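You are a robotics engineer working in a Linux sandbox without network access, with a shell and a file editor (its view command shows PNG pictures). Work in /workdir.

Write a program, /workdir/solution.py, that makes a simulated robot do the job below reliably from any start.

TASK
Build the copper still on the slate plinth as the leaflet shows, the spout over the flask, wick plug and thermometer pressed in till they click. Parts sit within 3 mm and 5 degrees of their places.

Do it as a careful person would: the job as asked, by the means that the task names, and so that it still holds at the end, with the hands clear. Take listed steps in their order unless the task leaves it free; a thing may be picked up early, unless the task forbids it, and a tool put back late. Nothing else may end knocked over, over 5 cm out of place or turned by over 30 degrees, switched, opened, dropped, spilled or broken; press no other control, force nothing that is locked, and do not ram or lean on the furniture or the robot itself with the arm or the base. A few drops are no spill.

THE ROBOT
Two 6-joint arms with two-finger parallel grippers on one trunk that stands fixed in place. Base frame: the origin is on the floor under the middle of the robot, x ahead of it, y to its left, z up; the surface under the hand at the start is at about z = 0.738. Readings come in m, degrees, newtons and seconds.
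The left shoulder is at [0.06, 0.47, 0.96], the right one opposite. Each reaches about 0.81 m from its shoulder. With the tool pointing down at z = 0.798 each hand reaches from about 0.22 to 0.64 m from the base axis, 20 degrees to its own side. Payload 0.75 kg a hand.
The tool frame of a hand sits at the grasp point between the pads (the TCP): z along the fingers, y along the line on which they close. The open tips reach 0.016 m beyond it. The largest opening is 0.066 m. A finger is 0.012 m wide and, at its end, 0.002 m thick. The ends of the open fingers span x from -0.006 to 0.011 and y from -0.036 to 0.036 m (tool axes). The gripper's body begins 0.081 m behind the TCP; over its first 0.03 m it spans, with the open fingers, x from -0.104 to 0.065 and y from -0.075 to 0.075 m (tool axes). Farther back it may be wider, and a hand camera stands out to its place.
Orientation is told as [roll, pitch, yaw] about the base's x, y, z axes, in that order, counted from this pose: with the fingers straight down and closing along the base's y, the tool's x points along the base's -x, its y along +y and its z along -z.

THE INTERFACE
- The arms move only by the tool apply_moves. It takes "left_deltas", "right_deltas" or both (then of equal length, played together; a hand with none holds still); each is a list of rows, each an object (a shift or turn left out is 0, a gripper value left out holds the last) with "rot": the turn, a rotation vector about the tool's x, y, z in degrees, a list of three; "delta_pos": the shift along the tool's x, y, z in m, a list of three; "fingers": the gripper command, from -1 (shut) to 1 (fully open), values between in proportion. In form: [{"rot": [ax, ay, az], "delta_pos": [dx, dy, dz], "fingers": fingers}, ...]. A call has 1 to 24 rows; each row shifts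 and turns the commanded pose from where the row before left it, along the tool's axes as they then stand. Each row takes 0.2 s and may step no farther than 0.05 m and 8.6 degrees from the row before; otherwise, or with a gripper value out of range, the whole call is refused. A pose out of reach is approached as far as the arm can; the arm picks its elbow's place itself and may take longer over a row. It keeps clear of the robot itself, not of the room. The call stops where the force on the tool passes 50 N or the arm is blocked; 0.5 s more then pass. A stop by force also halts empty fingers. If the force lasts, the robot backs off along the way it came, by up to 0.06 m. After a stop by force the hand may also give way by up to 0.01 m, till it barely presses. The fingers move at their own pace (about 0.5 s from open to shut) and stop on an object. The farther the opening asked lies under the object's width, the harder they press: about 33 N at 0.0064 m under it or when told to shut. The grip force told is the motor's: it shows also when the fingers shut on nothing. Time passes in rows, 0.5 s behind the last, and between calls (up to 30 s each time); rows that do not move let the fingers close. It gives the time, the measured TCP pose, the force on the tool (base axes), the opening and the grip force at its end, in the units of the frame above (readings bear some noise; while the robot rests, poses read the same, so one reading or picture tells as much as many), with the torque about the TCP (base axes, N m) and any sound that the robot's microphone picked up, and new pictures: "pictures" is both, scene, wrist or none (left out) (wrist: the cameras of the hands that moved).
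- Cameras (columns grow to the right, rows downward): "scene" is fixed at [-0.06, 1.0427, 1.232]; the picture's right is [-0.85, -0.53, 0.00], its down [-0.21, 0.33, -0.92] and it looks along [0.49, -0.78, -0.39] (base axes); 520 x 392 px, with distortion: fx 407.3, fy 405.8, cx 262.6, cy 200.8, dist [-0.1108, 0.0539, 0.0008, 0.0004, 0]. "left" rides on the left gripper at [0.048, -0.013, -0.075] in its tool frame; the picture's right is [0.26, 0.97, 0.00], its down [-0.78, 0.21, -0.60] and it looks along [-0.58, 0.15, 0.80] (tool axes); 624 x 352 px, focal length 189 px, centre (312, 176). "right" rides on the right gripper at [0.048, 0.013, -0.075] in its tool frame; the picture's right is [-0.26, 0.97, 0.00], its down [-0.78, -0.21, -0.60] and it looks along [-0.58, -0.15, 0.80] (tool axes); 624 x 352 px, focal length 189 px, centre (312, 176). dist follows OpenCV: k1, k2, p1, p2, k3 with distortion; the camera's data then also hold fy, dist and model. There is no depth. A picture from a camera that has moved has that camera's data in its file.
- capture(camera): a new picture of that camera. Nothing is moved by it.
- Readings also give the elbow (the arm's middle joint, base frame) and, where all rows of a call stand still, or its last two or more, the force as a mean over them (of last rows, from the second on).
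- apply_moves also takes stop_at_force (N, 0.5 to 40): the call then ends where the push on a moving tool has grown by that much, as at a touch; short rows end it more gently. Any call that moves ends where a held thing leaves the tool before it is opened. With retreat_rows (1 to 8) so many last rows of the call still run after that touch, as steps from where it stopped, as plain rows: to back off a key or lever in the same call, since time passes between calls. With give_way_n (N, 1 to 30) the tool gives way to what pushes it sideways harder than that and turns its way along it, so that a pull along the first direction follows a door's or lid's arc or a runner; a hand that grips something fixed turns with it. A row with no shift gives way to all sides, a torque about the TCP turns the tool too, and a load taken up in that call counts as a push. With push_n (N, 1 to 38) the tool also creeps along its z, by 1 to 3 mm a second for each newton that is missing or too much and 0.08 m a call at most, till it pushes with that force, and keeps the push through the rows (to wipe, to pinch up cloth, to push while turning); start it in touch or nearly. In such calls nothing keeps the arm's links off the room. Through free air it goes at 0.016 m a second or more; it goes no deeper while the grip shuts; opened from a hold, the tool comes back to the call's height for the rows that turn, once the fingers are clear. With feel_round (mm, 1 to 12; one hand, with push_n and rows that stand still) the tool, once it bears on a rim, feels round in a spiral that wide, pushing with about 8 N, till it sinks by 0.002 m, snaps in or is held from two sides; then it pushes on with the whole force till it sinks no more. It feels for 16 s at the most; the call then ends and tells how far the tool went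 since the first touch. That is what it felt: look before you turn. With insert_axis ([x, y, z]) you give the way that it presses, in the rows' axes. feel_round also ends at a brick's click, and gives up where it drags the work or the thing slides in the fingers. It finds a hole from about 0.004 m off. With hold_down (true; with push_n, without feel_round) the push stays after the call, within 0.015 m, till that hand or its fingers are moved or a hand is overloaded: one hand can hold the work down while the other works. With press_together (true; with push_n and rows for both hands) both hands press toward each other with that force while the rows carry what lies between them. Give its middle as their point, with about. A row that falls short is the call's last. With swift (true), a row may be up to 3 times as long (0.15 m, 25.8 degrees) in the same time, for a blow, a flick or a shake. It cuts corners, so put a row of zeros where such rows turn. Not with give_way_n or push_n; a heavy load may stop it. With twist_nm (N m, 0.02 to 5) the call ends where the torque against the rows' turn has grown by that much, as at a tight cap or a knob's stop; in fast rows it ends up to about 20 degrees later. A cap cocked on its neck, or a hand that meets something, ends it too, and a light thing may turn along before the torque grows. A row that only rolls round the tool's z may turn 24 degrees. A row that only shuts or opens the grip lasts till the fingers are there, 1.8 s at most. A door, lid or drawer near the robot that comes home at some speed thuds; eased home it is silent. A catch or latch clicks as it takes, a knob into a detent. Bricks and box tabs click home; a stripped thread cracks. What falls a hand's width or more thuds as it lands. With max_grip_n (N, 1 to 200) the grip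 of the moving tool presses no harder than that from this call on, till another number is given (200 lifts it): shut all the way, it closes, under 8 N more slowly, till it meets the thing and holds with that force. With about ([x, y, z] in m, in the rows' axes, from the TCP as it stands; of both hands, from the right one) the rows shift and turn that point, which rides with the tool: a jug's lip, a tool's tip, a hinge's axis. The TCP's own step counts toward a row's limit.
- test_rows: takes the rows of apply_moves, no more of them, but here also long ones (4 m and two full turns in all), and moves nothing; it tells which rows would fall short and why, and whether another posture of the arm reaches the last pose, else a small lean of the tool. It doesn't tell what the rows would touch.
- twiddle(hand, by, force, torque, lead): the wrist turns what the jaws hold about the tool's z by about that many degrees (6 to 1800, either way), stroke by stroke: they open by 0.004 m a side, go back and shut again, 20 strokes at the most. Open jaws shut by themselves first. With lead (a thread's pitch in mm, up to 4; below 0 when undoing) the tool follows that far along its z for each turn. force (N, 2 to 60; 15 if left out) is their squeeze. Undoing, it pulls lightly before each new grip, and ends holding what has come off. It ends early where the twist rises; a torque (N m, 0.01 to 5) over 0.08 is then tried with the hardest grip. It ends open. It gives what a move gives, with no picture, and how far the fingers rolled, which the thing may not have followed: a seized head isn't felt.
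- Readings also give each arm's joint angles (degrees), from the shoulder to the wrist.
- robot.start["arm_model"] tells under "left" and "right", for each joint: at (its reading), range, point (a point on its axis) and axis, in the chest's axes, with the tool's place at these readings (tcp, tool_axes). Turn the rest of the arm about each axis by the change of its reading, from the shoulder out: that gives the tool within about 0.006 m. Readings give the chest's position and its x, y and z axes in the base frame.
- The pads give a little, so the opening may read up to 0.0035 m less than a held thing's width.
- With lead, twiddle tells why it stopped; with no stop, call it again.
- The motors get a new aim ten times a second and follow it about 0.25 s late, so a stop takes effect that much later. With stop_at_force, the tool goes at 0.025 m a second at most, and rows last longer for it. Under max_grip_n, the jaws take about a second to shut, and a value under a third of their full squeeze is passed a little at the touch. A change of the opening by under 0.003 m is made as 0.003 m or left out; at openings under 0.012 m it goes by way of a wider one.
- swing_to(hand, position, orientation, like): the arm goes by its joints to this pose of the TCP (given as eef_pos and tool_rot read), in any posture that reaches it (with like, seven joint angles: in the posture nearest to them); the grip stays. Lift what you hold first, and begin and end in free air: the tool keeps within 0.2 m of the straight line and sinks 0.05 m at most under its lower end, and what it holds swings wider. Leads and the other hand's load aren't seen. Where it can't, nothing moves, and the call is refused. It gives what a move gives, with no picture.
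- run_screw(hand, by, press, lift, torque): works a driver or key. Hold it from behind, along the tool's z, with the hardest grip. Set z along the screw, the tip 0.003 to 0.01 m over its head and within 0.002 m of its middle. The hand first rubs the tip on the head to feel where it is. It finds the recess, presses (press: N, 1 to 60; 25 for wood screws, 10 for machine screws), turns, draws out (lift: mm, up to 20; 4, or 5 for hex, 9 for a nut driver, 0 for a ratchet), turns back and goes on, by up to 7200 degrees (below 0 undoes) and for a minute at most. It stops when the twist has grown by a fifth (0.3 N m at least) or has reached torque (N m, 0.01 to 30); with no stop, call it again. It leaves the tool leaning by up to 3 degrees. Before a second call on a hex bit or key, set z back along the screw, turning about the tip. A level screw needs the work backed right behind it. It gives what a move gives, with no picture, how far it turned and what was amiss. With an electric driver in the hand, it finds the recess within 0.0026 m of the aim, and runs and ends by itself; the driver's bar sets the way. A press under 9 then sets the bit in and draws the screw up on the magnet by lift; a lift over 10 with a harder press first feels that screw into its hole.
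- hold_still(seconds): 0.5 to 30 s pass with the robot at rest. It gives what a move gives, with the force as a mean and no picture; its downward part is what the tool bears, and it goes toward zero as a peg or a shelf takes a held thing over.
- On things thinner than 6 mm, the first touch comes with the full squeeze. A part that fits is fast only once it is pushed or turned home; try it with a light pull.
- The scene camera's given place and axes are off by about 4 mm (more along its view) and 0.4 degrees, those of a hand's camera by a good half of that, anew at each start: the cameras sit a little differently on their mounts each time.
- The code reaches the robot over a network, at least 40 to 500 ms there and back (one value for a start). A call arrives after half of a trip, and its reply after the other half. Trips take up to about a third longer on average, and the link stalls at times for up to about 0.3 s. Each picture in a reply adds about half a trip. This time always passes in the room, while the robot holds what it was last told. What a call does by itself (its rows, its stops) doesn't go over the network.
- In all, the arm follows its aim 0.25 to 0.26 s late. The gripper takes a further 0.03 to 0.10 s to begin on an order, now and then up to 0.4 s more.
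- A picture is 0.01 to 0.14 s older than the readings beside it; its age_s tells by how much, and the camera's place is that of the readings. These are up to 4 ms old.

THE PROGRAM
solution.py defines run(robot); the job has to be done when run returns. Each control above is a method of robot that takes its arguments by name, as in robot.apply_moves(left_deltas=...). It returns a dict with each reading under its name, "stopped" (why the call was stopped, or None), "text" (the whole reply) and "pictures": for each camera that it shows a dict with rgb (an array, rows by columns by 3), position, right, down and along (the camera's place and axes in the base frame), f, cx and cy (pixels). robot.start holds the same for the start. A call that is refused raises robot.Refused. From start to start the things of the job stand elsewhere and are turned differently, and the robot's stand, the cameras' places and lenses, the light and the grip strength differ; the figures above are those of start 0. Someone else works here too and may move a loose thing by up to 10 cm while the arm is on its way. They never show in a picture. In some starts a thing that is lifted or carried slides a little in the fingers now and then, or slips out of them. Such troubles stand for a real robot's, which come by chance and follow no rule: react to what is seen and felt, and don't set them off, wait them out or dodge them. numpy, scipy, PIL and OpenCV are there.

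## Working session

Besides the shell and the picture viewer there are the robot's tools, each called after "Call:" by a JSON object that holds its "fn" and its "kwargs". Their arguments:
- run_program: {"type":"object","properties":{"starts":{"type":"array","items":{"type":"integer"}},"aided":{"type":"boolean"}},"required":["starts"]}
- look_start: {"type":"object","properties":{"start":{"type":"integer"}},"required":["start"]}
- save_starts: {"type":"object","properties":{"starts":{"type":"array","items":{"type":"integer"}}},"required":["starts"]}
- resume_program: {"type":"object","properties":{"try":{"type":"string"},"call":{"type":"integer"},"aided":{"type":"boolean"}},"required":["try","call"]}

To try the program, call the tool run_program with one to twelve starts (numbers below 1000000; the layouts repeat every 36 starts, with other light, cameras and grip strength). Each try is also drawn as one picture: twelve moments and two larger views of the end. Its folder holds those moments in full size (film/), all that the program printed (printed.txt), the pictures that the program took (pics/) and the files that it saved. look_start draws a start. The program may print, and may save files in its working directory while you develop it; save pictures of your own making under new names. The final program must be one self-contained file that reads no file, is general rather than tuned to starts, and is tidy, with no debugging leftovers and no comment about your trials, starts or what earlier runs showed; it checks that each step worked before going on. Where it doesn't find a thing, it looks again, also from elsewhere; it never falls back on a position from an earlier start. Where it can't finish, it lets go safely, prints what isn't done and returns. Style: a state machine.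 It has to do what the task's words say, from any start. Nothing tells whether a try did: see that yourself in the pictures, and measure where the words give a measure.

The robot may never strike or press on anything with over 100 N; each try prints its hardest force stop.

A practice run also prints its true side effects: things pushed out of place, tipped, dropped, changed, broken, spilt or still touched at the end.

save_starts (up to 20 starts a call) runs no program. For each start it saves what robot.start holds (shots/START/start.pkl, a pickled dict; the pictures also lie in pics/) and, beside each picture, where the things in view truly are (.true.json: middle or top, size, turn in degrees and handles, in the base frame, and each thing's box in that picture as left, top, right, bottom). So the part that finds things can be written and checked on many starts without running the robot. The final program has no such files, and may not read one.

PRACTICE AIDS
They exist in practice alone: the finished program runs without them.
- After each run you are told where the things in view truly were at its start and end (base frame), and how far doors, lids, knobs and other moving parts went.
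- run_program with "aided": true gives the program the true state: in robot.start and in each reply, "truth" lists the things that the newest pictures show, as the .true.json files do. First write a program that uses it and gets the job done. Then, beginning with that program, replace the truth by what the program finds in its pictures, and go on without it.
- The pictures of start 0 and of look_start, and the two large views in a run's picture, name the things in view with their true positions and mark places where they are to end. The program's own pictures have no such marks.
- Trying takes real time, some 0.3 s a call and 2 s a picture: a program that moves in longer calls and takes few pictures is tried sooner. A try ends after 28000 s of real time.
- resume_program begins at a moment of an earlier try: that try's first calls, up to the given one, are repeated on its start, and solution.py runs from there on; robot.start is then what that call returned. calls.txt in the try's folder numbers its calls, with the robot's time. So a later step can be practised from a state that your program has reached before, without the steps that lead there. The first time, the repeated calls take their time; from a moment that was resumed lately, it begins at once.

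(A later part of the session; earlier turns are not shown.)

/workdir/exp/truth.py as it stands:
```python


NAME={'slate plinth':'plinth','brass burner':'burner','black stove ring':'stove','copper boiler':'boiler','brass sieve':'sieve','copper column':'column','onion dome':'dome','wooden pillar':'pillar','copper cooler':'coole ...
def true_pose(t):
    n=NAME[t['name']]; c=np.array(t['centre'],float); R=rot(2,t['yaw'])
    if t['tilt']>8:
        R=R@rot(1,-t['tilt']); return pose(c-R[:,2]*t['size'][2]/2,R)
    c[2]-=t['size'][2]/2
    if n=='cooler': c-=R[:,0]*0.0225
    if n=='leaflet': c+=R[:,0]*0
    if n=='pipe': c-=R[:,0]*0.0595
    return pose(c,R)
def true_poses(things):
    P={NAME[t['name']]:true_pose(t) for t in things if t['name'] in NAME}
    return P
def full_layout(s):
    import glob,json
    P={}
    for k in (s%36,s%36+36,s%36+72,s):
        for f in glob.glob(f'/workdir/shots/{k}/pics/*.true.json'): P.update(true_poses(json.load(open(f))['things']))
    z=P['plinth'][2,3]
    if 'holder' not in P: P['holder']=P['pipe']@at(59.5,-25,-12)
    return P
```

```bash
cd /workdir && cat src/h_plan.py
```

```text
# ---------------------------------------------------------------- keeping clear

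PLATFORM = np.array([(-1.0, -1.0, 0.0), (0.185, 1.0, 0.84)])
FAR = 0.03


class Space:
    """What one arm, with its fingers so far open, has to keep clear of."""

    def __init__(self, world, arm, opening, bodies, load=None, partner_at=()):
        self.arm, self.bodies, self.floor, self.ground = arm, bodies, world.floor, world.ground
        self.points = np.vstack(both_fingers(FINGER_POINTS, opening))
        if load:
            points = load.shape.points
            self.points = np.vstack([self.points, apply(inv(arm.T) @ load.T, points[::1 + len(points) // 90])])
        partner, self.partner = world.other(arm), np.zeros((0, 4))
        fingers = np.vstack(both_fingers(np.array([(3, 4, 4), (0, 10, -22), (0, 15, -55)]) * MM, partner.opening))
        for q in partner_at:
            self.partner = np.vstack([self.partner, np.column_stack(partner.body_balls(q)),
                                      np.c_[apply(forward(partner.shoulder, q), fingers), [0.016, 0.022, 0.03] * 2]])

    def gaps(self, q):
        """For each row of joint angles the distance to each obstacle, up to FAR."""
        T = forward(self.arm.shoulder, q)
        middles, radii = self.arm.body_balls(q)
        points = np.concatenate([self.points @ np.swapaxes(T[:, :3, :3], 1, 2) + T[:, None, :3, 3], middles], 1)
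        radii = np.r_[np.zeros(len(self.points)), radii + 4 * MM] * np.ones((len(q), 1))
        columns = [points[..., 2] - self.floor - radii, box_distance(points, *PLATFORM) - radii]
        flat, radii = points.reshape(-1, 3), radii.ravel()
        if self.ground:
            columns.append(self.ground.distance(flat) - radii)
        if len(self.partner):
            columns.append((cdist(flat, self.partner[:, :3]) - self.partner[:, 3]).min(1) - radii - 0.012)
        spans = cdist(flat, np.reshape([body.middle for body in self.bodies], (-1, 3))) - radii[:, None]
        for body, span in zip(self.bodies, spans.T):
            gap = np.full(len(flat), FAR)
            k = np.flatnonzero(span < body.shape.radius + FAR)
            gap[k] = body.shape.distance(apply(inv(body.T), flat[k]), radii[k] + FAR) - radii[k]
            columns.append(gap)
        return np.minimum(np.stack([c.reshape(len(q), -1).min(1) for c in columns], 1), FAR)

    def route(self, goal):
        """Joint angles to pass, in straight joint moves, from where the arm stands to the goal."""
        arm, ends = self.arm, np.array([self.arm.angles, goal])
        poses, end_gaps = forward(arm.shoulder, ends), self.gaps(ends)
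        nodes = list(ends)
        for q, T in zip(ends, poses):
            back = unit((arm.shoulder - T[:3, 3]) * [1, 1, 0])
            moves = [(4, 0), (8, 0), (13, 0), (19, 0), (26, 0), (5, 5), (10, 5), (17, 8), (25, 10), (3, 12), (12, 16)]
            nodes += list(arm.solve_near(np.array([shifted(T, (a * UP + b * back) / 100) for a, b in moves]), q))
            for wrist in (ends[0, 3:], ends[1, 3:], (0, 45, ends[0, 5]), (0, 45, ends[1, 5])):
                nodes += [np.r_[q[0], -25, 105, wrist], np.r_[q[0], -20, 70, wrist]]
        nodes = np.array([q for q in nodes if np.isfinite(q).all()])

        def clear(qs):
            T = forward(arm.shoulder, qs)
            away = cdist(T[:, :3, 3], poses[:, :3, 3]) + 0.001 * np.abs(qs[:, None, 3:] - ends[:, 3:]).max(2)
            need = np.minimum((np.minimum(0.7 * end_gaps, end_gaps - MM) + 0.15 * away[..., None]).min(1), 0.022)
            return (self.gaps(qs) >= need).all(1)

        nodes = nodes[np.r_[True, True, clear(nodes[2:])]]
        spans = np.abs(nodes[:, None] - nodes) * [1.0, 1.0, 0.7, 0.35, 0.35, 0.25]
        costs, tested = np.linalg.norm(spans, axis=2) + 8.0, set()
        costs += 60.0 * (nodes[:, None, 4] * nodes[:, 4] < 0) * (1 + 2 * (np.minimum(
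            *np.meshgrid(*[forward(arm.shoulder, nodes)[:, 2, 3]] * 2)) < self.floor + 0.25))
        while True:
            lengths, before = dijkstra(costs, indices=1, return_predecessors=True)
            if not np.isfinite(lengths[0]):
                raise Trouble(f"the {arm.hand} arm finds no free way")
            path = [0]
            while path[-1] != 1:
                path.append(before[path[-1]])
            for i, j in zip(path, path[1:]):
                if (i, j) not in tested:
                    tested.add((i, j))
                    if not clear(np.linspace(nodes[i], nodes[j], 4 + int(spans[i, j].sum() / 1.5))[1:-1]).all():
                        costs[i, j] = costs[j, i] = np.inf
                        break
            else:
                return nodes[path[1:]]


def strain(arm, q):
    """The cost of joint angles near their limits, a stretched elbow or a straight wrist."""
    q = q - arm.bias
    room = np.minimum(q - Q_LOW, Q_HIGH - q) / [15, 10, 22, 25, 12, 20]
    room = np.concatenate([room, (np.abs(q[..., 4:5]) - 12) / 20], -1)
    return np.where((room > 0).all(-1), (2.5 * np.maximum(1 - room, 0) ** 2).sum(-1), np.inf)


# ---------------------------------------------------------------- choosing grips and ways

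PITCHES = np.array([-100, -88, -76, -66, -56, -45, -30, -15, 0, 12, 24, 36, 46, 55, 63, 70, 77, 84, 92, 100, 115, 130])
TURNS = np.arange(0, 360, 15)


def grips(step):
    """Tool poses in the part's frame, by pitch about the line of the pads and turn about the part's axis."""
    R = rot(2, TURNS)[None] @ rot(1, 180 - PITCHES)[:, None]
    G = np.zeros(R.shape[:2] + (4, 4))
    G[..., :3, :3], G[..., 3, 3] = R, 1.0
    G[..., :3, 3] = (step.band * UP - R @ pad_point(step) / MM) * MM
    return G


def pad_point(step):
    """Where the part's axis passes between the pads, in the tool frame."""
    return np.array([3.6 - 0.07 * step.reach, 0, 16 - step.reach]) * MM


def open_for(step):
    return min(WIDEST, (step.width + (11 if step.name == "wick" else 16)) * MM)


def levelled(step, T):
    """The same pose of a round part, told with its y axis level."""
    if step.keyed:
        return T
    level = np.cross(UP, T[:3, 2]) if abs(T[2, 2]) < 0.97 else np.array([0.0, 1.0, 0.0])
    y = T[:3, :3].T @ level
    return T @ pose(rotation=rot(2, heading(y) - 90))


def rate(space, tools, rise):
    """Cost and joint angles (for both ways of the wrist) of tool poses that are reached from above."""
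    arm = space.arm
    qs = [arm.solve(tools + np.outer([0, 0, s * rise, 0], [0, 0, 0, 1])) for s in (0, 0.35, 1)]
    lean = np.degrees(np.arccos(np.clip(-tools[..., 2, 2], -1, 1)))
    cost = strain(arm, qs[0]) + 0.5 * strain(arm, qs[2]) + (lean[..., None] / 55) ** 2
    cost[~(np.abs(qs[2] - qs[0]).max(-1) < 40)] = np.inf
    for q, least in zip(qs, (1.0 * MM, 1.0 * MM, 6 * MM)):
        k = np.isfinite(cost)
        if k.any():
            gaps = space.gaps(q[k])
            crowding = (1.2 * np.maximum(1 - gaps / 0.016, 0) ** 3).sum(1)
            cost[k] += np.where(gaps.min(1) > least, crowding, np.inf)
    return cost, qs[0]


@dataclass
class Leg:
    """One move of a part by one arm."""
    arm: Arm
    grip: np.ndarray        # the tool's pose in the part's frame
    pick: np.ndarray        # joint angles at the pick
    goal: np.ndarray        # where the part goes
    final: bool
    cost: float
    place: np.ndarray = None


def pick_rise(step):
    return (SHAPES[step.name].high[2] / MM - step.band + step.reach + 22) * MM


def seat_rise(step):
    return max((step.depth + step.over + 26) * MM, pick_rise(step))


def pair(step, arm, picks, places, goal, final):
    """The best pick and place that share a grip."""
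    (c0, q0), (c1, q1) = picks, places
    best = Leg(arm, None, None, goal, final, np.inf)
    for p in range(len(PITCHES)):
        a, b = np.argwhere(np.isfinite(c0[p])), np.argwhere(np.isfinite(c1[p]))
        if len(a) and len(b):
            qa, qb = q0[p][tuple(a.T)], q1[p][tuple(b.T)]
            cost = c0[p][tuple(a.T)][:, None] + 1.3 * c1[p][tuple(b.T)] + 1.5 * (a[:, 1:] != b[:, 1])
            cost += cdist(qa[:, 3:], qb[:, 3:], "cityblock") / 250 + np.abs(qa[:, 3:] - REST[3:]).sum(1)[:, None] / 400
            if step.keyed:
                cost[a[:, :1] != b[:, 0]] = np.inf
            i, j = np.unravel_index(np.argmin(cost), cost.shape)
            if cost[i, j] < best.cost:
                best = Leg(arm, grips(step)[p, a[i, 0]], qa[i], goal, final, cost[i, j])
    return best


def free_spots(world, step, count=7):
    """Places on the table, within reach of both arms, where the part can be put down."""
    thing = world.things[step.name]
    spots = np.stack(np.meshgrid(np.arange(0.23, 0.62, 0.015), np.arange(-0.27, 0.28, 0.015), [world.floor]), -1).reshape(-1, 3)
    taken = np.vstack([apply(b.T, b.shape.points[::3]) for b in world.bodies(thing)])
    room = np.minimum(cKDTree(taken[:, :2]).query(spots[:, :2])[0], world.ground.room_at(spots)) - thing.shape.high[1]
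    reach = np.max([np.linalg.norm((spots - arm.shoulder)[:, :2], axis=1) for arm in world.arms], axis=0)
    merit = np.where(room > 0.018, np.minimum(room, 0.05) - 0.3 * reach, -np.inf)
    chosen = []
    while len(chosen) < count and np.isfinite(merit.max()):
        chosen.append(spots[np.argmax(merit)])
        merit[np.linalg.norm(spots - chosen[-1], axis=1) < 0.055] = -np.inf
    return chosen


def rests(world, step, spot):
    """Poses in which the part stays put at a spot on the table."""
    if step.name == "pipe":
        return []
    if step.clicks:
        lying = pose([0, 0, step.width * MM / 2], rot(1, 90)) @ at(z=-step.band)
        return [pose(spot, rot(2, a)) @ lying for a in (0, 90, 180, 270)]
    if not step.keyed:
        return [pose(spot)]
    taken = cKDTree(np.vstack([apply(b.T, b.shape.points[::3]) for b in world.bodies(world.things[step.name])])[:, :2])
    poses = [pose(spot, rot(2, a)) for a in range(0, 360, 60)]
    return [T for T in poses if taken.query(apply(T, SHAPES[step.name].points)[:, :2])[0].min() > 0.018]


def seat_pose(world, step):
    """Where the part is to sit, on the parts as they stand."""
    things = world.things
    T = pose((things[step.base].T @ step.seat)[:3, 3], things["plinth"].T[:3, :3])
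    if step.name == "pipe":
        span = apply(things["coil"].T, [0, 0, 0.094]) - T[:3, 3]
        T[:3, :3] = rot(2, heading(span))
        T[:3, 3] += T[:3, 0] * (np.linalg.norm(span[:2]) - PIPE_SPAN * MM) / 2
    return T


def drawn_place(world, step):
    """Where the leaflet has the part, on the plinth as it stands."""
    below = next((other for other in STEPS if other.name == step.base), None)
    return (drawn_place(world, below) if below else world.things["plinth"].T) @ step.seat


def plan(world, step):
    """The next leg of a part's way to its seat: straight there, or to a spot where it is gripped anew."""
    thing, G = world.things[step.name], grips(step)
    others = world.bodies(thing)

    def options(T, rise):
        body = thing.body.at(T)
        return [rate(Space(world, arm, open_for(step), others + [body]), T @ G, rise) for arm in world.arms]

    seat = seat_pose(world, step)
    picks, seats = options(levelled(step, thing.T), pick_rise(step)), options(seat, seat_rise(step))
    legs = [pair(step, arm, a, b, seat, True) for arm, a, b in zip(world.arms, picks, seats)]
    if min(leg.cost for leg in legs) > 6:
        for rest in (T for spot in free_spots(world, step) for T in rests(world, step, spot)):
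            there = options(rest, pick_rise(step))
            onward = min(pair(step, arm, a, b, seat, True).cost for arm, a, b in zip(world.arms, there, seats))
            for arm, a, b in zip(world.arms, picks, there):
                leg = pair(step, arm, a, b, rest, False)
                leg.cost = 0.55 * leg.cost + onward + 1.5
                legs.append(leg)
    best = min(legs, key=lambda leg: leg.cost)
    if not np.isfinite(best.cost):
        raise Trouble(f"no grip takes the {step.name} to its place")
    best.grip = inv(thing.T) @ levelled(step, thing.T) @ best.grip
    return best


def plan_carry(world, step, arm, goal, rise):
    """The turn about its axis with which the held part is best put at the goal, and the joint angles there."""
    thing = arm.load
    hold = inv(thing.local)
    spins = [0.0] if step.keyed else np.arange(0, 360, 7.5) + 90 - heading(hold[:3, 1])
    spins = np.array([pose(rotation=rot(2, a)) for a in spins])
    space = Space(world, arm, open_for(step), world.bodies(thing))
    cost, q = rate(space, goal @ spins @ hold, rise)
    cost = cost + np.abs(q - arm.angles)[..., 3:].sum(-1) / 300 + 1.2 * (q[..., 4] * arm.angles[4] < 0)
    i, j = np.unravel_index(np.argmin(np.nan_to_num(cost, nan=np.inf)), cost.shape)
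    if not np.isfinite(cost[i, j]):
        raise Trouble(f"the {step.name} can't be set down as it is held")
    return spins[i], q[i, j]


def viewpoints(world, arm, space, point, beside=None):
    """Joint angles from which the arm's camera sees a point, best first; beside is a direction to look across."""
    d, high, around, roll = (a.ravel() for a in np.meshgrid(
        [0.15, 0.18, 0.22, 0.27, 0.33, 0.4, 0.48], [10, 22, 35, 50, 65], np.arange(0, 360, 18), [0, -35, 35, 140, 220]))
    R = rot(2, around) @ rot(1, 90 + high) @ rot(2, 90 + roll)
    cameras = np.tile(np.eye(4), (len(d), 1, 1))
    cameras[:, :3, :3], cameras[:, :3, 3] = R @ rot(0, -20), point - d[:, None] * R[:, :, 2]
    q = arm.solve(cameras @ inv(arm.camera.local))
    cost = d / 0.07 + ((high - 25) / 30) ** 2
    if beside is not None:
        cost += 1.2 * (R[:, :2, 2] @ unit(beside[:2])) ** 2
    cost = cost[:, None] + strain(arm, q) + np.abs(q[..., 3:] - REST[3:]).sum(-1) / 150 + 2.0 * (q[..., 4] < 0)
    order = np.argsort(np.nan_to_num(cost, nan=np.inf).ravel())[:np.isfinite(cost).sum()]
    for start in range(0, min(len(order), 800), 80):
        batch = order[start:start + 80]
        for k in batch[space.gaps(q.reshape(-1, 6)[batch]).min(1) > 0.024]:
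            yield q.reshape(-1, 6)[k], cameras[k // 2, :3, 3]
```

```bash
cd /workdir && cat src/i_find.py
```

```text
# ---------------------------------------------------------------- finding things

# How far each colour in a picture (columns) speaks for each colour of a thing (rows).
AKIN = np.array([[1, 0.3, 0, 0, 0.4, -0.3], [0, 1, 0, 0, 0.5, -0.3], [0, 0, 1, 0, 0, 0],
                 [0, 0, 0, 1, 0, 0], [0, -0.3, 0, 0.6, 0.6, -0.3]], np.float32)
CELL, CORNER, CELLS = np.array([0.004, 0.004, 0.007]), np.array([0.12, -0.7]), (200, 350, 17)


def ramp(x, low, high):
    return np.clip((x - low) / (high - low), 0, 1)


def disc(count):
    """Points of a grid, so many across, that fill the unit circle."""
    points = np.stack(np.meshgrid(*[np.linspace(-1, 1, count)] * 2), -1).reshape(-1, 2)
    return points[np.linalg.norm(points, axis=1) <= 1]


def distance_to(cells):
    return distance_transform_edt(~cells) * CELL[0] if cells.any() else np.ones(cells.shape)


def hull_of(corners):
    """The cells of the table's map within the convex hull of the given ones."""
    outline = cv2.convexHull(np.round(corners[:, 1::-1]).astype(np.int32))
    return cv2.fillConvexPoly(np.zeros(CELLS[:2], np.uint8), outline, 1) > 0


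def tints(view):
    """Redness, blueness and lightness of each pixel."""
    r, g, b = cv2.split(np.log(view.smooth + 8))
    return cv2.merge([r - g, b - g, (r + g + b) / 3])


def table_tints(view, floor):
    uv, seen = view.project(np.stack(np.meshgrid(np.arange(0.3, 0.66, 0.015), np.arange(-0.5, 0.5, 0.015), [floor]), -1))
    return view.look_up(tints(view), uv[seen])


def table_hue(views, floor):
    """The commonest redness and blueness where one camera's views show the table."""
    hues = np.vstack([table_tints(view, floor) for view in views])[:, :2]
    alike = cdist(hues[::8], hues) < 0.04
    return np.median(hues[alike[alike.sum(1).argmax()]], axis=0)


def judge_colours(view, floor):
    """Gives the view maps of how well its pixels suit each colour, judged against the table's."""
    table = table_tints(view, floor)
    lights = table[np.linalg.norm(table[:, :2] - view.arm.hue, axis=1) < 0.06, 2]
    tint = tints(view)
    red, blue, light = cv2.split(tint - np.r_[view.arm.hue, np.median(lights if len(lights) > 20 else tint[view.clear > 3, 2])])
    grey = ramp(red, 0.36, 0.26) * ramp(blue, 0.035, 0.1)
    suits = {BROWN: ramp(red, 0.15, 0.3) * (0.4 + 0.6 * ramp(blue + red, -0.25, 0.05)),
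             BRASS: ramp(red, 0.08, 0.16) * ramp(blue + 0.8 * red, 0.25, -0.1),
             BLACK: ramp(red, 0.4, 0.3) * ramp(light - 2 * blue, -0.4, -0.7),
             GREY: grey * ramp(light, -0.5, -0.25), WHITE: grey * ramp(light, 0.1, 0.45),
             TABLE: ramp(np.hypot(red, blue), 0.12, 0.07) * ramp(light, -1.0, -0.7)}
    view.colours = np.dstack([suits[colour] for colour in sorted(suits)]).astype(np.float32)


def resting_poses(name):
    """The poses in which a thing stays put on a level top, with its weight over the origin; upright first."""
    shape, keyed = SHAPES[name], name in KEYED
    if keyed:
        z, a = np.linspace(-1, 1, 2000), np.arange(2000) * 2.39996
    else:
        z, a = -np.cos(np.radians(np.arange(181))), np.zeros(181)
    downs = np.c_[np.sqrt(1 - z * z) * np.cos(a), np.sqrt(1 - z * z) * np.sin(a), z]
    lowest = (np.vstack([shape.points, shape.creases[:, :3]]) @ downs.T).max(0)
    height = lowest - downs @ shape.weight
    stable = height <= np.where(downs @ downs.T > (0.93 if keyed else 0.995), height, np.inf).min(1)
    poses = [pose(lowest[k] * UP, turn_between(downs[k], -UP)) for k in np.flatnonzero(stable | (z == -1))]
    return [shifted(T, -apply(T, shape.weight) * [1, 1, 0]) for T in poses]


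def upright(T):
    return T[2, 2] > 0.98


def spins_of(name, rest):
    """The turns about the upright in which a resting thing looks different."""
    return np.arange(0, 360, 8 if name in KEYED else 18 if abs(rest[2, 2]) < 0.98 else 360)


def onto_ground(world, spots):
    """Sets the spots on the table, or on the plinth or the holder's board where they lie over those."""
    spots[:, 2] = world.floor
    for tray in (world.things["plinth"], world.things["holder"]):
        if tray.known:
            top = tray.shape.solids[0].high
            spots[(np.abs(apply(inv(tray.T), spots)) < top + 0.002)[:, :2].all(1), 2] += top[2]
    return spots


def nearest(views, body):
    """The views that show a body best."""
    points = apply(body.T, body.shape.points[::20])
    return sorted(views, key=lambda view: np.linalg.norm(view.camera[:3, 3] - body.middle) -
                  0.5 * view.project(points)[1].mean())[:4]


def support(body, views, others):
    """How well the views bear out the edges of a body."""
    matches = [m for m in (fit(view, body, scatter(1.5, 0.7), others) for view in views) if m]
    weights = np.sqrt([m.count for m in matches])
    return weights @ [m.merit for m in matches] / (weights.sum() + 3)


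def slide(body, views, others):
    """Slides and spins a body a little, till its edges lie on those of the views."""
    shown = [(view, edges) for view in views for edges in [Edges(view, body, others, cell=1.8)] if len(edges) >= 15]
    step, pivot, spins = np.zeros(6), apply(body.T, body.shape.weight), len(spins_of(body.name, body.T))
    shift = 0.004 + 0.13 * body.shape.radius
    for reach, blur in ((1.0, 2 + (shift > 0.012)), (0.3, 1.2)) if shown else ():
        steps = step + RANDOM.uniform(-reach, reach, (int(shift * 3e4), 6)) * [shift, shift, 0, 0, 0, (spins > 1) * 5 / spins]
        step = steps[np.argmax(sum(scan(view, edges, steps, pivot, blur) for view, edges in shown))]
    return body.at(nudged(body.T, step, pivot))


def cover(body, views, others):
    """Slides a body to where it covers most pixels of its own colours and fewest of others; small patches count more.

    Gives that balance, as a share of its bounding disc, and the body."""
    shape, scores = body.shape, []
    colours, share = np.array([solid.colour for solid in shape.solids]), np.bincount(shape.colour) / len(shape.colour)
    shifts = disc(9) @ np.eye(2, 3) * (0.004 + 0.05 * shape.radius)
    for view in views:
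        eye = view.camera[:3, 3]
        rays = unit(body.middle - eye + shape.radius * disc(41) @ turn_between(UP, body.middle - eye)[:, :2].T)
        depths = shape.depths(apply(inv(body.T), eye), rays @ body.T[:3, :3])
        on = np.isfinite(depths.min(0))
        colour, points = colours[depths.argmin(0)[on]], eye + rays[on] * depths.min(0)[on, None]
        uv, seen = view.project(points + shifts[:, None])
        votes = np.minimum((view.look_up(view.colours, uv) * AKIN[colour]).sum(-1), 1) - 0.4
        scores.append((votes * seen) @ (~hidden(eye, points, others) / share[colour] ** 0.45) / len(rays))
    return np.max(scores, 1).mean(), body.at(shifted(body.T, shifts[np.sum(scores, 0).argmax()]))


def orient(world, body, rests, views):
    """Of all ways in which a thing may rest at the body's place the one that the views bear out best, and how well."""
    others = world.bodies(world.things[body.name])
    spot = onto_ground(world, apply(body.T, [body.shape.weight]))[0]
    ways = [cover(body.at(pose(spot, R) @ rest), views, others) for rest in rests for R in rot(2, spins_of(body.name, rest))]
    ways = [(score, slide(way, views, others)) for score, way in sorted(ways, key=lambda way: -way[0])[:5]]
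    ways = [(score, way, support(way, views, others)) for score, way in ways]
    return max(ways, key=lambda way: way[0] * 0.1 / body.shape.radius + way[2])[1:]


@dataclass
class Find:
    """A place where a thing may be."""
    contrast: float
    body: Body
    support: float

    @property
    def merit(self):
        return self.support * math.sqrt(self.contrast)


class Finder:
    """Looks for things all over the table, in a grid of the colours that several views give the room over it."""

    def __init__(self, world, views):
        self.world, self.views, self.origin = world, views, np.r_[CORNER, world.floor]
        total, self.empty = np.zeros(CELLS + (TABLE + 2,), np.float32), np.zeros(CELLS, bool)
        for view in views:
            uv = np.stack(np.meshgrid(*map(np.arange, view.size)), -1)
            weight = np.minimum(view.rays(uv.reshape(-1, 2))[:, 2], 0).reshape(uv.shape[:2]) ** 2 * (view.clear > 3)
            layers = (np.dstack([view.colours, np.ones_like(weight)]) * weight[..., None]).astype(np.float32)
            lens = np.array([[view.f, 0, view.centre[0]], [0, view.f, view.centre[1]], [0, 0, 1]]) @ inv(view.camera)[:3]
            for level in range(CELLS[2]):
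                plane = np.c_[[0, CELL[1], 0, 0], [CELL[0], 0, 0, 0], np.r_[self.origin + level * CELL * UP, 1]]
                shown = cv2.warpPerspective(layers, lens @ plane, CELLS[1::-1], flags=cv2.INTER_LINEAR | cv2.WARP_INVERSE_MAP)
                total[:, :, level] += shown
                self.empty[:, :, level] |= shown[..., TABLE] > np.maximum(0.7 * shown[..., -1], 0.12)
        mean = total[..., :-1] / (total[..., -1:] + 0.1)
        self.colours = mean * (1 - mean[..., TABLE:])
        self.bare = cv2.medianBlur(self.empty[..., 0].astype(np.uint8), 3) > 0

    def colours_at(self, points, colours):
        cells = np.clip(np.round((points - self.origin) / CELL).astype(np.int32), 0, np.array(CELLS) - 1)
        return self.colours[cells[..., 0], cells[..., 1], cells[..., 2], colours]

    def accounted(self, margin):
        """The cells of the table that are bare, or within the margin of a known thing."""
        hulls = [hull_of((apply(body.T, body.shape.points) - self.origin) / CELL) for body in self.world.bodies()]
        return self.bare | (distance_to(np.any(hulls + [self.bare & False], axis=0)) <= margin)

    def spots(self, shape):
        """Places that have some of the shape's main colour and lie in no patch of the table much wider than it."""
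        main, width = self.colours[:, :, :5, np.bincount(shape.colour).argmax()].max(2), shape.radius + 0.02
        wide = distance_to(distance_to(self.accounted(0.008)) > width) < width - 0.008
        stride = 1 + (shape.radius > 0.03) + (shape.radius > 0.1)
        likely = (cv2.GaussianBlur(main, (0, 0), 0.4 * shape.radius / CELL[0]) > 0.04) & ~wide
        return onto_ground(self.world, self.origin + stride * np.argwhere(likely[::stride, ::stride, None]) * CELL)

    def guesses(self, thing, rest, count):
        """Poses like rest at which the thing's colours are on it but not round it, with that contrast."""
        shape, spots, spins = thing.shape, self.spots(thing.shape), spins_of(thing.name, rest)
        inner, outer = (apply(rest, shape.points + off * shape.normals) for off in (-1.5 * MM, 7 * MM + 0.08 * shape.radius))
        weight = (outer[:, 2] > 0) & (((shape.points - shape.middle) * shape.normals).sum(1) > 0)
        weight = weight / (np.bincount(shape.colour, weight)[shape.colour] + 1) ** 0.7
        k = np.searchsorted(np.cumsum(weight), (np.arange(64) + RANDOM.random(64)) / 64 * weight.sum())
        score = np.stack([(self.colours_at(spots[:, None] + inner[k] @ R.T, shape.colour[k]) -
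                           self.colours_at(spots[:, None] + outer[k] @ R.T, shape.colour[k])).mean(1)
                          for R in rot(2, spins)], 1)
        while count and score.max(initial=0) > 0.04:
            i, j = np.unravel_index(np.argmax(score), score.shape)
            contrast, body = score[i, j], thing.body.at(pose(spots[i], rot(2, spins[j])) @ rest)
            score[np.linalg.norm(spots - spots[i], axis=1) < max(0.02, 0.5 * shape.radius)] = 0
            if not any(overlap(body, other) for other in self.world.bodies(thing)):
                count -= 1
                yield contrast, body

    def finds(self, thing, rests):
        """The places where the thing may rest in one of these ways, the likeliest first."""
        others, finds = self.world.bodies(thing), []
        for rest in rests:
            for contrast, guess in self.guesses(thing, rest, 5):
                views = nearest(self.views, guess)
                body = slide(guess, views, others)
                finds.append(Find(contrast, body, support(body, views, others)))
        finds.sort(key=lambda find: -find.merit)
        finds = [find for i, find in enumerate(finds)
                 if all(np.linalg.norm(find.body.middle - better.body.middle) > 0.02 for better in finds[:i])][:3]
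        if thing.name in KEYED:
            for find in finds:
                find.body, find.support = orient(self.world, find.body, rests, nearest(self.views, find.body))
        return sorted(finds, key=lambda find: -find.merit)


def overlap(body, other):
    if other.name not in ("plinth", "holder", "pipe") and np.linalg.norm(other.middle - body.middle) < 0.025:
        return True
    return np.mean(other.shape.distance(apply(inv(other.T) @ body.T, body.shape.points[::5]), 3 * MM) < MM) > 0.3


def anchor(world, views):
    """Finds the plinth in the views of an arm whose errors are not known yet, and ties the arm to it."""
    plinth, tries = world.things["plinth"], []
    guesses = [plinth.body] if plinth.known else [
        guess.at(guess.T @ pose(rotation=R)) for _, guess in Finder(world, views).guesses(plinth, np.eye(4), 2)
        for R in rot(2, [0, 180])]
    for view in views:
        with world.recall(view) as arm:
            for guess in guesses:
                if view.project(apply(guess.T, guess.shape.points[::20]))[1].mean() > 0.45:
                    match = fit(view, guess, world.doubt(plinth, arm.camera, guess.middle) + scatter(12, 0.2, 1, 4))
                    tries += [(match.merit * min(match.count / 300, 1) ** 0.5, view, guess, match)] if match else []
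    merit, best, guess, match = max(tries, key=lambda each: each[0], default=(0, None, None, None))
    if merit < 0.38:
        return False
    if not plinth.known:
        world.put(plinth, guess.T, scatter(40, 0.02, 0.1, 20))
    with world.recall(best) as arm:
        world.tie(plinth, arm.camera, match.body.T, guess.middle, match.covariance + scatter(3, 1))
    world.review(sorted(views, key=lambda view: np.linalg.norm(view.q - best.q)))
    return True


class Ground:
    """Where the table is open, and how far any point is from the clutter that stands on the rest of it."""

    def __init__(self, finder):
        _, labels, stats, _ = cv2.connectedComponentsWithStats(finder.bare.astype(np.uint8))
        top = hull_of(np.vstack([np.argwhere(labels == 1 + stats[1:, 4].argmax()), CELLS[:2]]))
        clear = finder.accounted(0.025) & top
        self.origin, self.room = finder.origin, distance_to(~clear)
        clutter = cv2.morphologyEx((top & ~clear).astype(np.uint8), cv2.MORPH_OPEN, np.ones((4, 4), np.uint8))
        _, labels, stats, _ = cv2.connectedComponentsWithStats(clutter)
        clutter = (labels > 0) & (stats[labels, 4] * CELL[0] ** 2 > 0.002)
        tall = distance_to(distance_to(finder.empty[..., -1] | ~clutter) > 0.04) < 0.06
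        rows = np.arange(CELLS[0])[:, None]
        depth = (rows - np.maximum.accumulate(rows * ~clutter)) * CELL[0]
        self.height = clutter * np.minimum(0.03 + 1.8 * depth, np.where(tall, 0.28, 0.105))
        self.height[:, -2:] = 0.2
        self.gaps = distance_transform_edt(self.height[::2, ::2, None] <= np.arange(48) * 2 * CELL[0]) * 2 * CELL[0]

    def room_at(self, points):
        """How far the open table reaches round each point."""
        return self.room[tuple(np.clip(np.round((points - self.origin) / CELL), 0, np.array(CELLS) - 1).astype(int).T[:2])]

    def distance(self, points):
        cells = np.round((points - self.origin) / (2 * CELL[0]))
        return self.gaps[tuple(np.clip(cells, 0, np.array(self.gaps.shape) - 1).astype(int).T)] - CELL[0]
```

```bash
cd /workdir && cat src/j_job.py; cat exp/devrun.py; cat build.py
```

```text
# ---------------------------------------------------------------- the job

SURVEY = [(0.27, 0.43, 0), (0.43, 0.41, 12), (0.45, 0.22, 18), (0.28, 0.22, 0), (0.29, 0.02, 12), (0.45, 0.04, 36)]


def next_try(misses):
    """The offset (mm) at which a part most likely goes into its seat, after it bore on the rim at the misses."""
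    spots = np.stack(np.meshgrid(*[np.linspace(-4, 4, 21)] * 2), -1).reshape(-1, 2)
    chance = np.exp(-0.5 * (spots ** 2).sum(1) / 1.1 ** 2) + 0.01
    for miss in misses:
        chance *= 1 - 0.85 * np.exp(-0.5 * ((spots - miss) ** 2).sum(1) / 0.9 ** 2)
    return spots[np.argmax(np.exp(-0.5 * cdist(spots, spots) ** 2 / 0.9 ** 2) @ chance)]


class Job:
    """The state machine. Each state is a method that gives the next one."""

    def __init__(self, robot):
        self.world = World(robot)
        self.step = self.leg = self.spin = None
        self.eyes, self.misses, self.clicked = [], [], set()
        self.attempts = {step.name: 0 for step in STEPS}

    def run(self, state):
        while state:
            try:
                state = state()
            except Trouble as trouble:
                print("trouble:", trouble)
                state = self.recover

    @property
    def part(self):
        return self.world.things[self.step.name]

    # Getting about.

    def space(self, arm, *partner_at):
        world = self.world
        return Space(world, arm, arm.opening, world.bodies(arm.load), arm.load, [world.other(arm).angles, *partner_at])

    def go(self, arm, angles):
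        arm.travel(self.space(arm).route(angles))

    def park(self, arm):
        if np.abs(arm.angles - REST).max() > 8:
            self.go(arm, REST)

    def watch(self, arm, point, partner_goal):
        """Takes the arm to where its camera shows the point; False if there is no such place."""
        world, partner = self.world, self.world.other(arm)
        arm.grip(WIDEST)
        space = self.space(arm, partner_goal)
        screens = [b for b in space.bodies if b.shape.distance(apply(inv(b.T), point[None]), 1.0)[0] > 0.035]
        middles, radii = space.partner[:, :3], space.partner[:, 3]
        for tried, (q, eye) in enumerate(viewpoints(world, arm, space, point, point - partner.camera.T[:3, 3])):
            sight = np.linspace(eye, point, 20)[:17]
            aside = unit(np.cross(UP, point - eye)) * 0.015
            if tried > 150 or hidden(eye, point + np.array([-aside, 0 * aside, aside]), screens).any():
                continue
            if (cdist(sight, middles) - radii).min() > 0.004:
                try:
                    route = space.route(q)
                except Trouble:
                    continue
                arm.travel(route)
                return True
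        return False

    # The states.

    def survey(self):
        """Measures the cameras' mounts and looks over the table."""
        world = self.world
        for arm in world.arms:
            arm.grip(WIDEST)
            world.measure_mount(arm)
            arm.follow([REST])
        return self.choose

    def choose(self):
        """Picks the next step of the leaflet and plans the part's way."""
        self.step = next((step for step in STEPS if not self.world.things[step.name].built), None)
        if self.step is None:
            return self.finish
        self.attempts[self.step.name] += 1
        if self.attempts[self.step.name] > 6:
            return self.finish
        self.leg = plan(self.world, self.step)
        return self.approach

    def approach(self):
        """Goes over the part and sees that it is still there."""
        world, part, arm = self.world, self.part, self.leg.arm
        self.park(world.other(arm))
        arm.grip(open_for(self.step))
        planned = part.body.middle
        self.go(arm, arm.solve_near(shifted(part.T @ self.leg.grip, pick_rise(self.step) * UP), self.leg.pick))
        if not world.look(arm, {part: scatter(8, 1, 0.3, 10)})[1].get(part):
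            raise Trouble(f"the {part.name} is not where it was")
        return self.grasp if np.linalg.norm(part.body.middle - planned) < 0.008 else self.choose

    def grasp(self):
        """Brings the open fingers down round the part and shuts them."""
        world, step, part, arm = self.world, self.step, self.part, self.leg.arm
        pad, near = pad_point(step), (pick_rise(step) - 0.016) * UP
        arm.line(shifted(part.T @ self.leg.grip, near))
        world.look(arm)
        arm.settle(shifted(part.T @ self.leg.grip, near), pad, 0.8, 2.0, 1.2)
        arm.line(shifted(part.T @ self.leg.grip, 0.002 * UP), pace=0.3)
        arm.settle(part.T @ self.leg.grip, pad, 1.0, 0.9, 1.0)
        arm.grip(0.0)
        if not -5.5 < arm.opening / MM - step.width < 2.5:
            raise Trouble(f"the fingers missed the {part.name}")
        world.take(arm, part, pad)
        return self.lift

    def lift(self):
        """Lifts the part and sees how it sits in the fingers."""
        arm = self.leg.arm
        arm.line(shifted(arm.T, pick_rise(self.step) * UP))
        self.world.look(arm)
        return self.carry

    def goal(self, gap=0.0, aside=(0, 0)):
        """The tool's pose that holds the part so many mm over and beside its goal."""
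        T = seat_pose(self.world, self.step) if self.leg.final else self.leg.goal
        return shifted(T @ self.spin @ inv(self.part.local), np.r_[aside, gap] * MM)

    def carry(self):
        """Takes the part over its goal."""
        step, leg, arm = self.step, self.leg, self.leg.arm
        goal, rise = (seat_pose(self.world, step), seat_rise(step)) if leg.final else (leg.goal, pick_rise(step))
        self.spin, leg.place = plan_carry(self.world, step, arm, goal, rise)
        self.go(arm, arm.solve_near(self.goal(rise / MM), leg.place))
        self.world.look(arm)
        return self.align if leg.final else self.set_down

    def foot(self):
        """The point of the held part that has to meet its seat, in the tool frame."""
        return apply(self.part.local, [0, 0, 0.042 if self.step.name == "pipe" else 0])

    def offset(self):
        """Where the foot of the held part is, from its goal (mm)."""
        arm = self.leg.arm
        return -arm.miss(self.goal(), apply(arm.T, self.foot()))[:3] / MM

    def look_with_all(self):
        for eye in self.eyes:
            self.world.look(eye)

    def align(self):
        """Brings the part down close to its seat, with both cameras on it."""
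        world, step, arm = self.world, self.step, self.leg.arm
        helper = world.other(arm)
        rim = apply(self.goal(step.depth + 3), self.foot())
        self.eyes, self.misses = [arm], []
        if self.watch(helper, rim, self.leg.place):
            self.eyes.append(helper)
            world.look(helper)
        for gap in [step.depth + step.over + 9] + [step.depth + 9] * (step.over > 10):
            arm.line(self.goal(gap), pace=0.3)
            arm.settle(self.goal(gap), self.foot(), 1.2, 2.5)
            self.look_with_all()
        return self.insert

    def hover(self, gap, level, aside, across, **options):
        """Holds the part at that gap so that the shoulder alone will take it to aside at that level (all mm)."""
        arm = self.leg.arm
        slope = arm.slope(self.foot())
        arm.settle(self.goal(gap, aside + slope * (gap - level)), self.foot(), across, 1.6,
                   0.35 if self.step.name == "pipe" else 0.8, slope, **options)

    def sink_to(self, gap):
        return self.leg.arm.sink(self.foot(), (self.offset()[2] - gap) * MM)

    def insert(self):
        """Lines the part up just over its seat and takes it past the rim."""
        step, arm = self.step, self.leg.arm
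        aside = next_try(self.misses)
        arm.line(self.goal(step.depth + 7, aside + 7 * arm.slope(self.foot())), pace=0.2)
        arm.follow([arm.angles + [0, 0.3, 0, 0, 0, 0]], pace=0.2)
        self.look_with_all()
        self.hover(step.depth + 4, step.depth, aside, 0.45)
        if self.sink_to(-5 if step.clicks else step.depth - 3) and step.clicks:
            return self.press
        return self.lower if self.offset()[2] < step.depth - 3 else self.retry

    def retry(self):
        """The part bore on the rim: lifts it for a try a little to the side."""
        step = self.step
        self.misses.append(self.offset()[:2])
        self.leg.arm.line(self.goal(max(self.offset()[2], step.depth) + 9), pace=0.3)
        if len(self.misses) > 9:
            raise Trouble(f"the {step.name} does not go in")
        self.look_with_all()
        return self.insert

    def lower(self):
        """Lowers the part in its seat, using its play to keep the whole build true to the leaflet."""
        world, step, arm = self.world, self.step, self.leg.arm
        aside = (drawn_place(world, step) - seat_pose(world, step))[:2, 3] / MM
        aside *= min(1.0, 0.9 / (np.linalg.norm(aside) + 1e-9))
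        while self.offset()[2] > 7:
            gap = self.offset()[2]
            arm.line(self.goal(max(gap - 9, 3.5), aside), pace=0.15, learn=False)
            if self.offset()[2] > gap - 1.5 and self.sink_to(gap - 3):
                return self.retry
        self.hover(max(self.offset()[2], 2.5), 0, aside, 0.5, tries=5, learn=False)
        self.sink_to(-6)
        return self.release if self.offset()[2] < min(0.55 * step.depth, 5) else self.retry

    def press(self):
        """Presses the held part down till it clicks."""
        arm = self.leg.arm
        anchor, start = arm.T, self.offset()[2]
        for _ in range(18):
            heard = arm.push(3.5, apply(arm.T, self.foot()), anchor)
            gap, force = self.offset()[2], arm.bearing()
            if "snap" in heard or "click" in heard:
                self.clicked.add(self.step.name)
                arm.push(2.0, apply(arm.T, self.foot()), anchor)
                return self.release
            if force > 42 or force > 16 and gap > max(start - 0.8, self.step.depth - 3.5):
                break
        return self.retry

    def set_down(self):
        """Puts the part on the table, to grip it anew."""
        arm = self.leg.arm
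        arm.line(self.goal(7), pace=0.3)
        self.hover(4.5, 0, np.zeros(2), 2.0)
        if not self.sink_to(-8):
            raise Trouble(f"nothing bears the {self.step.name}")
        self.eyes = [arm]
        return self.release

    def release(self):
        """Lets go and draws the fingers up."""
        world, step, part, arm = self.world, self.step, self.part, self.leg.arm
        arm.command([arm.q + arm.lead.mean(0)], pace=0.3)
        arm.grip(open_for(step))
        world.leave(arm, world.things[step.base] if self.leg.final else world.table)
        world.loosen(part, scatter(0.8, 1.5, 2.0, 0.5))
        if self.leg.final:
            seat = seat_pose(world, step)
            upright = turn_between(part.T[:3, 2], seat[:3, 2]) @ part.T[:3, :3]
            world.tie(part, part.parent, pose(seat[:3, 3], upright), seat[:3, 3], scatter(0.8, 0.3, 0.4, 100))
        arm.line(shifted(arm.T, pick_rise(step) * UP), pace=0.3)
        return self.check

    def check(self):
        """Sees that the part sits as it should."""
        world, step, part = self.world, self.step, self.part
        looks = [world.look(eye) for eye in self.eyes]
        moved = world.stray(part, [view for view, _ in looks])
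        if moved is not None:
            world.put(part, moved, scatter(1.5, 1.5), part.parent)
        if self.leg.final:
            seat = seat_pose(world, step)
            part.built = (np.linalg.norm(part.T[:3, 3] - seat[:3, 3]) < 3 * MM and angle_between(part.T[:3, 2], UP) < 4
                          and not (step.keyed and angle_between(part.T[:3, 0], seat[:3, 0]) > 3.5)
                          and step.clicks == (step.name in self.clicked))
        return self.choose

    def recover(self):
        return None

    def finish(self):
        """Takes the hands clear and tells what is left undone."""
        for arm in self.world.arms:
            self.park(arm)
        missing = [step.name for step in STEPS if not self.world.things[step.name].built]
        print("Not done: " + ", ".join(missing) if missing else "The still is built.")
        return None


def run(robot):
    job = Job(robot)
    job.run(job.survey)


# ======================= development wrapper
import pickle, time, os, json, traceback
np.set_printoptions(precision=1, suppress=True, linewidth=170)
DEV=dict(aided=True, resume=None, stop=None)
#DEVOPTS

def overlay(view, bodies, k=2):
    im=cv2.resize((255*(view.rgb[:,:,::-1]/255.)**.75).astype(np.uint8),None,fx=k,fy=k,interpolation=cv2.INTER_CUBIC)
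    for b in bodies:
        e=Edges(view,b,[o for o in bodies if o is not b]); s=e.support(view)
        for (x,y),q in zip((e.uv+.5)*k-.5,s): cv2.circle(im,(int(round(x)),int(round(y))),0,(255,255,0) if q>.4 else (255,0,255),-1)
    return im[::-1,::-1].copy()

class Logged:
    def __init__(s, robot):
        s.r=robot; s.start=robot.start; s.Refused=robot.Refused; s.log=[]; s.n=0; s.truth={}; s.fresh={}; s.pic=None; s.t=0
        s.see(robot.start)
    def see(s,r):
        if r.get('truth'):
            s.fresh=true_poses(r['truth']); s.truth.update(s.fresh); s.raw=r['truth']
    def __getattr__(s, name):
        if name.startswith('__'): raise AttributeError(name)
        def f(**k):
            try: r=getattr(s.r,name)(**k)
            except s.Refused as e: print('  REFUSED',name,str(e)[:300]); raise
            s.n+=1; s.t=r.get('time_s',s.t)
            if name=='capture': s.see(r); s.pic=r['pictures'][k['camera']]
            if r.get('stopped') or 'out of reach' in r['text']: print('  STOPPED',s.n,r.get('stopped'),[l for l in r['text'].split('\n') if 'reach' in l])
            snd=[l for l in r['text'].split('\n') if 'sound' in l.lower() or 'heard' in l.lower() or 'click' in l.lower() or 'thud' in l.lower()]
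            if snd: print('  SOUND',s.n,snd)
            s.log.append((s.n,name,k,{a:b for a,b in r.items() if a!='pictures'})); return r
        return f

LOOKS=[]; NOTES=[]
def _note(self,thing,m): NOTES.append((thing.name,None if m is None else (round(float(m.support),2),m.count,round(m.surprise))))
World.note=_note
_look=World.look
def look(self,arm,slack=None):
    NOTES.clear(); t0=time.process_time(); view,seen=_look(self,arm,slack); R=self.robot; t1=time.process_time()
    LOOKS.append(dict(n=R.n,hand=arm.hand,pic=R.pic,camera=view.camera,clear=(view.clear>0),bodies={b.name:b.T for b in self.bodies()},truth=dict(R.fresh),raw=getattr(R,'raw',None),state=STATE[0],q=[a.q for a in self.arms],opening=[a.opening for a in self.arms],tools=[a.T for a in self.arms],mounts=[a.camera.local for a in self.arms],floor=self.table.T[2,3],step=JOB[0].step and JOB[0].step.name))
    l=LOOKS.pop(); l['clear']=cv2.imencode('.png',l['clear'].astype(np.uint8))[1]; l['pic']=dict(l['pic'],rgb=cv2.imencode('.png',l['pic']['rgb'])[1]); os.makedirs('looks',exist_ok=True); pickle.dump(l,open(f'looks/{R.n:04d}.pkl','wb'))
    j=JOB[0]; focus=[j.step.name,j.step.base] if j.step else []
    o=' '.join(f'{n[:4]}{m}' for n,m in NOTES if n in focus or (m and m[0]<.3 and m[1]>50))
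    if j.step and j.step.name in R.fresh:
        ref='plinth' if STATE[0] in('approach','grasp','lift') else j.step.base
        if ref in R.truth:
            e=(j.part.T[:3,3]-self.things[ref].T[:3,3])-(R.truth[j.step.name][:3,3]-R.truth[ref][:3,3]); o+=f' | err vs {ref[:4]} {e*1e3}'
        o+=f" tilt {angle_between(j.part.T[:3,2],UP):.1f}/{[t['tilt'] for t in R.raw if NAME.get(t['name'])==j.step.name]}"
    print(f'   look {R.n} {arm.hand[0]} {t1-t0:.1f}s',o.replace(', ',','))
    return view,seen
World.look=look
_settle=Arm.settle
def settle(self,goal,point,*a,**k):
    n=self.robot.n; r=_settle(self,goal,point,*a,**k); m=self.miss(goal,apply(self.T,point)); print(f'   settle {self.robot.n-n}x',m[:3]*1e3,np.degrees(m[3:])); return r
Arm.settle=settle
_line=Arm.line
def line(self,goal,pace=.5,learn=True):
    _line(self,goal,pace,learn)
    if not learn: m=self.miss(goal,self.T[:3,3]); print(f'   line {self.robot.n} at',JOB[0].offset(),f'behind {-m[2]*1e3:.1f}','F',self.wrench[:3])
Arm.line=line
_push=Arm.push
def push(self,force,point,anchor):
    r=_push(self,force,point,anchor); print(f'   push {self.robot.n} at',JOB[0].offset(),f'F {self.bearing():.1f} {self.wrench[2]}'); return r
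Arm.push=push
_sink=Arm.sink; _command=Arm.command; TRACE=[]
def command(self,aims,pace=1.):
    r=_command(self,aims,pace)
    if TRACE: TRACE.append('%.1f,%.1f,%.1f(o%.2f F%.1f)'%(*JOB[0].offset(),self.aim[1]-self.q[1]-self.lead[0,1],self.bearing()))
    return r
Arm.command=command
def sink(self,point,drop):
    TRACE.append('%.1f,%.1f,%.1f(F%.1f)'%(*JOB[0].offset(),self.bearing()))
    try: r=_sink(self,point,drop); print(f'   sink {self.robot.n} {r}',*TRACE); return r
    finally: TRACE.clear()
Arm.sink=sink
_travel=Arm.travel
def travel(self,route):
    _travel(self,route); print(f'   travel {self.hand[0]} {len(route)} ->',np.round(self.angles),'off',self.angles-route[-1])
Arm.travel=travel
_stray=World.stray
def stray(self,thing,views):
    r=_stray(self,thing,views)
    if r is not None: print('   stray',(r[:3,3]-thing.T[:3,3])*1e3,angle_between(r[:3,2],thing.T[:3,2]))
    R=self.robot; st=JOB[0].step
    if st.name in R.fresh and st.base in R.truth: print('   true seat',(R.truth[st.name][:3,3]-R.truth[st.base][:3,3])@R.truth['plinth'][:3,:3]*1e3,'model',st.seat[:3,3]*1e3,'vs plinth',(apply(inv(R.truth['plinth']),R.truth[st.name][:3,3])-(inv(self.things['plinth'].T)@drawn_place(self,st))[:3,3])*1e3,'est',(thing.T[:3,3]-drawn_place(self,st)[:3,3])@R.truth['plinth'][:3,:3]*1e3)
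    return r
World.stray=stray
STATE=['']; JOB=[None]

def aided_survey(self):
    world=self.world; R=world.robot
    for arm in world.arms:
        arm.grip(WIDEST); print('mount',world.measure_mount(arm),(arm.camera.local-MOUNT[arm.hand])[:3,3]*1e3); arm.follow([REST])
    z=np.median([T[2,3] for n,T in R.truth.items() if T[2,2]>.9 and n!='pipe'])
    world.table.local[2,3]=z; world.P[world.table.index,world.table.index]=scatter(0,0,height=1)
    def sync():
        for n,T in R.truth.items():
            if not world.things[n].known:
                T=T.copy()
                if T[2,2]>.9 and n!='pipe': T[2,3]=world.table.T[2,3]
                world.put(world.things[n],T,scatter(8,.15,.3,1) if n=='leaflet' else scatter(1,.15,.3,1) if T[2,2]>.9 else scatter(1,6,1))
    sync()
    for arm in world.arms:
        s=1 if arm.hand=='left' else -1
        for x,y,p in SURVEY[::-1]:
            g=np.array([x,s*y,.965]); arm.follow([arm.solve_near(pose(g,rot(2,heading(g-arm.shoulder))@rot(1,180-p)),REST)])
            view=world.picture(arm); sync(); pl=world.things['plinth']
            if pl.known and np.sqrt(np.trace(world.doubt(pl,arm.camera,pl.body.middle)[:3,:3]))>.008:
                bs=world.bodies(); Es=[Edges(view,b,[o for o in bs if o is not b],cell=4) for b in bs]; E=Es[0]
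                E.points=np.vstack([e.points for e in Es]); E.normal=np.vstack([e.normal for e in Es]); piv=arm.T[:3,3]
                H=-arm.camera.jacobian(piv); S=H@world.P@H.T+scatter(1,.1)
                st=max((search(view,E,S,piv,20) for _ in range(3)),key=lambda st:scan(view,E,st[None],piv,1.2)[0]); world.update(H,S+scatter(2,.4),st)
            world.look(arm)
        arm.follow([REST]); print(arm.hand,'errors',arm.errors[:12],arm.errors[12:]*1e3)
    print('unknown',[n for n,t in world.things.items() if not t.known])
    return self.choose
def aided_recover(self):
    world=self.world; R=world.robot; self.troubles=getattr(self,'troubles',0)+1
    if self.troubles>6 or self.leg is None: return None
    arm=self.leg.arm; part=self.part; print('   opening',arm.opening,'load',arm.load and arm.load.name)
    if arm.load and arm.opening/MM>self.step.width-6: return None
    if arm.load: world.leave(arm,world.table); part.known=False
    arm.grip(open_for(self.step)); arm.line(shifted(arm.T,.06*UP))
    for a in world.arms:
        self.park(a)
    for a in world.arms:
        s=1 if a.hand=='left' else -1; g=np.array([.33,s*.2,1.08]); self.go(a,a.solve_near(pose(g,rot(2,heading(g-a.shoulder))@rot(1,160)),REST)); world.look(a)
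        for n,T in R.fresh.items():
            T=world.things['plinth'].T@inv(R.truth['plinth'])@T; t=world.things[n]
            if n!='leaflet' and (not t.known or np.linalg.norm(t.body.middle-t.body.at(T).middle)>.008):
                print('   REFOUND',n,(t.body.at(T).middle-t.body.middle)*1e3,'tilt',angle_between(T[:3,2],UP)); world.put(t,T,scatter(2,1)); t.built=False
        world.look(a); self.park(a)
    return self.choose if part.known else None
def run(robot):
    R=Logged(robot)
    import sys,types; m=types.ModuleType(__name__); m.__dict__.update(globals()); sys.modules[__name__]=m
    if DEV['resume']:
        job,name,R.truth=pickle.load(open(DEV['resume'],'rb')); job.world.robot=R
        for n,t in job.world.things.items(): t.shape=SHAPES[n]
        if job.step: job.step=[s for s in STEPS if s.name==job.step.name][0]
        for a in job.world.arms: a.robot=R
        R.n=int(DEV['resume'].split('ck_')[1].split('_')[0])
    else: job=Job(R); name='survey'
    JOB[0]=job
    if DEV['aided']: Job.survey=aided_survey; Job.recover=aided_recover
    os.makedirs('ck',exist_ok=True); t0=time.time()
    try:
        state=getattr(job,name)
        while state:
            name=state.__name__.replace('aided_',''); STATE[0]=name
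            print(f"{name} {job.step.name if job.step else ''} call {R.n} t={R.t:.0f} real={time.time()-t0:.0f}"+(f' {job.leg.arm.hand} final={job.leg.final} cost={job.leg.cost:.1f} q={np.round(job.leg.pick)}' if name=='approach' else ''))
            job.world.robot=None
            for a in job.world.arms: a.robot=None
            for t in job.world.things.values(): t.shape=None
            try: pickle.dump((job,name,R.truth),open(f'ck/ck_{R.n}_{name}.pkl','wb'))
            except Exception as e: print('no ck',e)
            for n,t in job.world.things.items(): t.shape=SHAPES[n]
            job.world.robot=R
            for a in job.world.arms: a.robot=R
            if DEV['stop'] and job.step and (job.step.name,name)==tuple(DEV['stop']): break
            try: state=state()
            except Trouble as t: print('TROUBLE',t); state=job.recover
    except Exception: print(traceback.format_exc())
    finally:
        pickle.dump(R.log,open('log.pkl','wb'))
import sys,glob
src=''.join(open(f).read() for f in sorted(glob.glob('/workdir/src/[a-z]_*.py')))
if sys.argv[1]!='final':
    src+=open('/workdir/exp/truth.py').read()+open('/workdir/exp/devrun.py').read().replace('#DEVOPTS','\n'.join(sys.argv[2:]))
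open('/workdir/solution.py','w').write(src)
```

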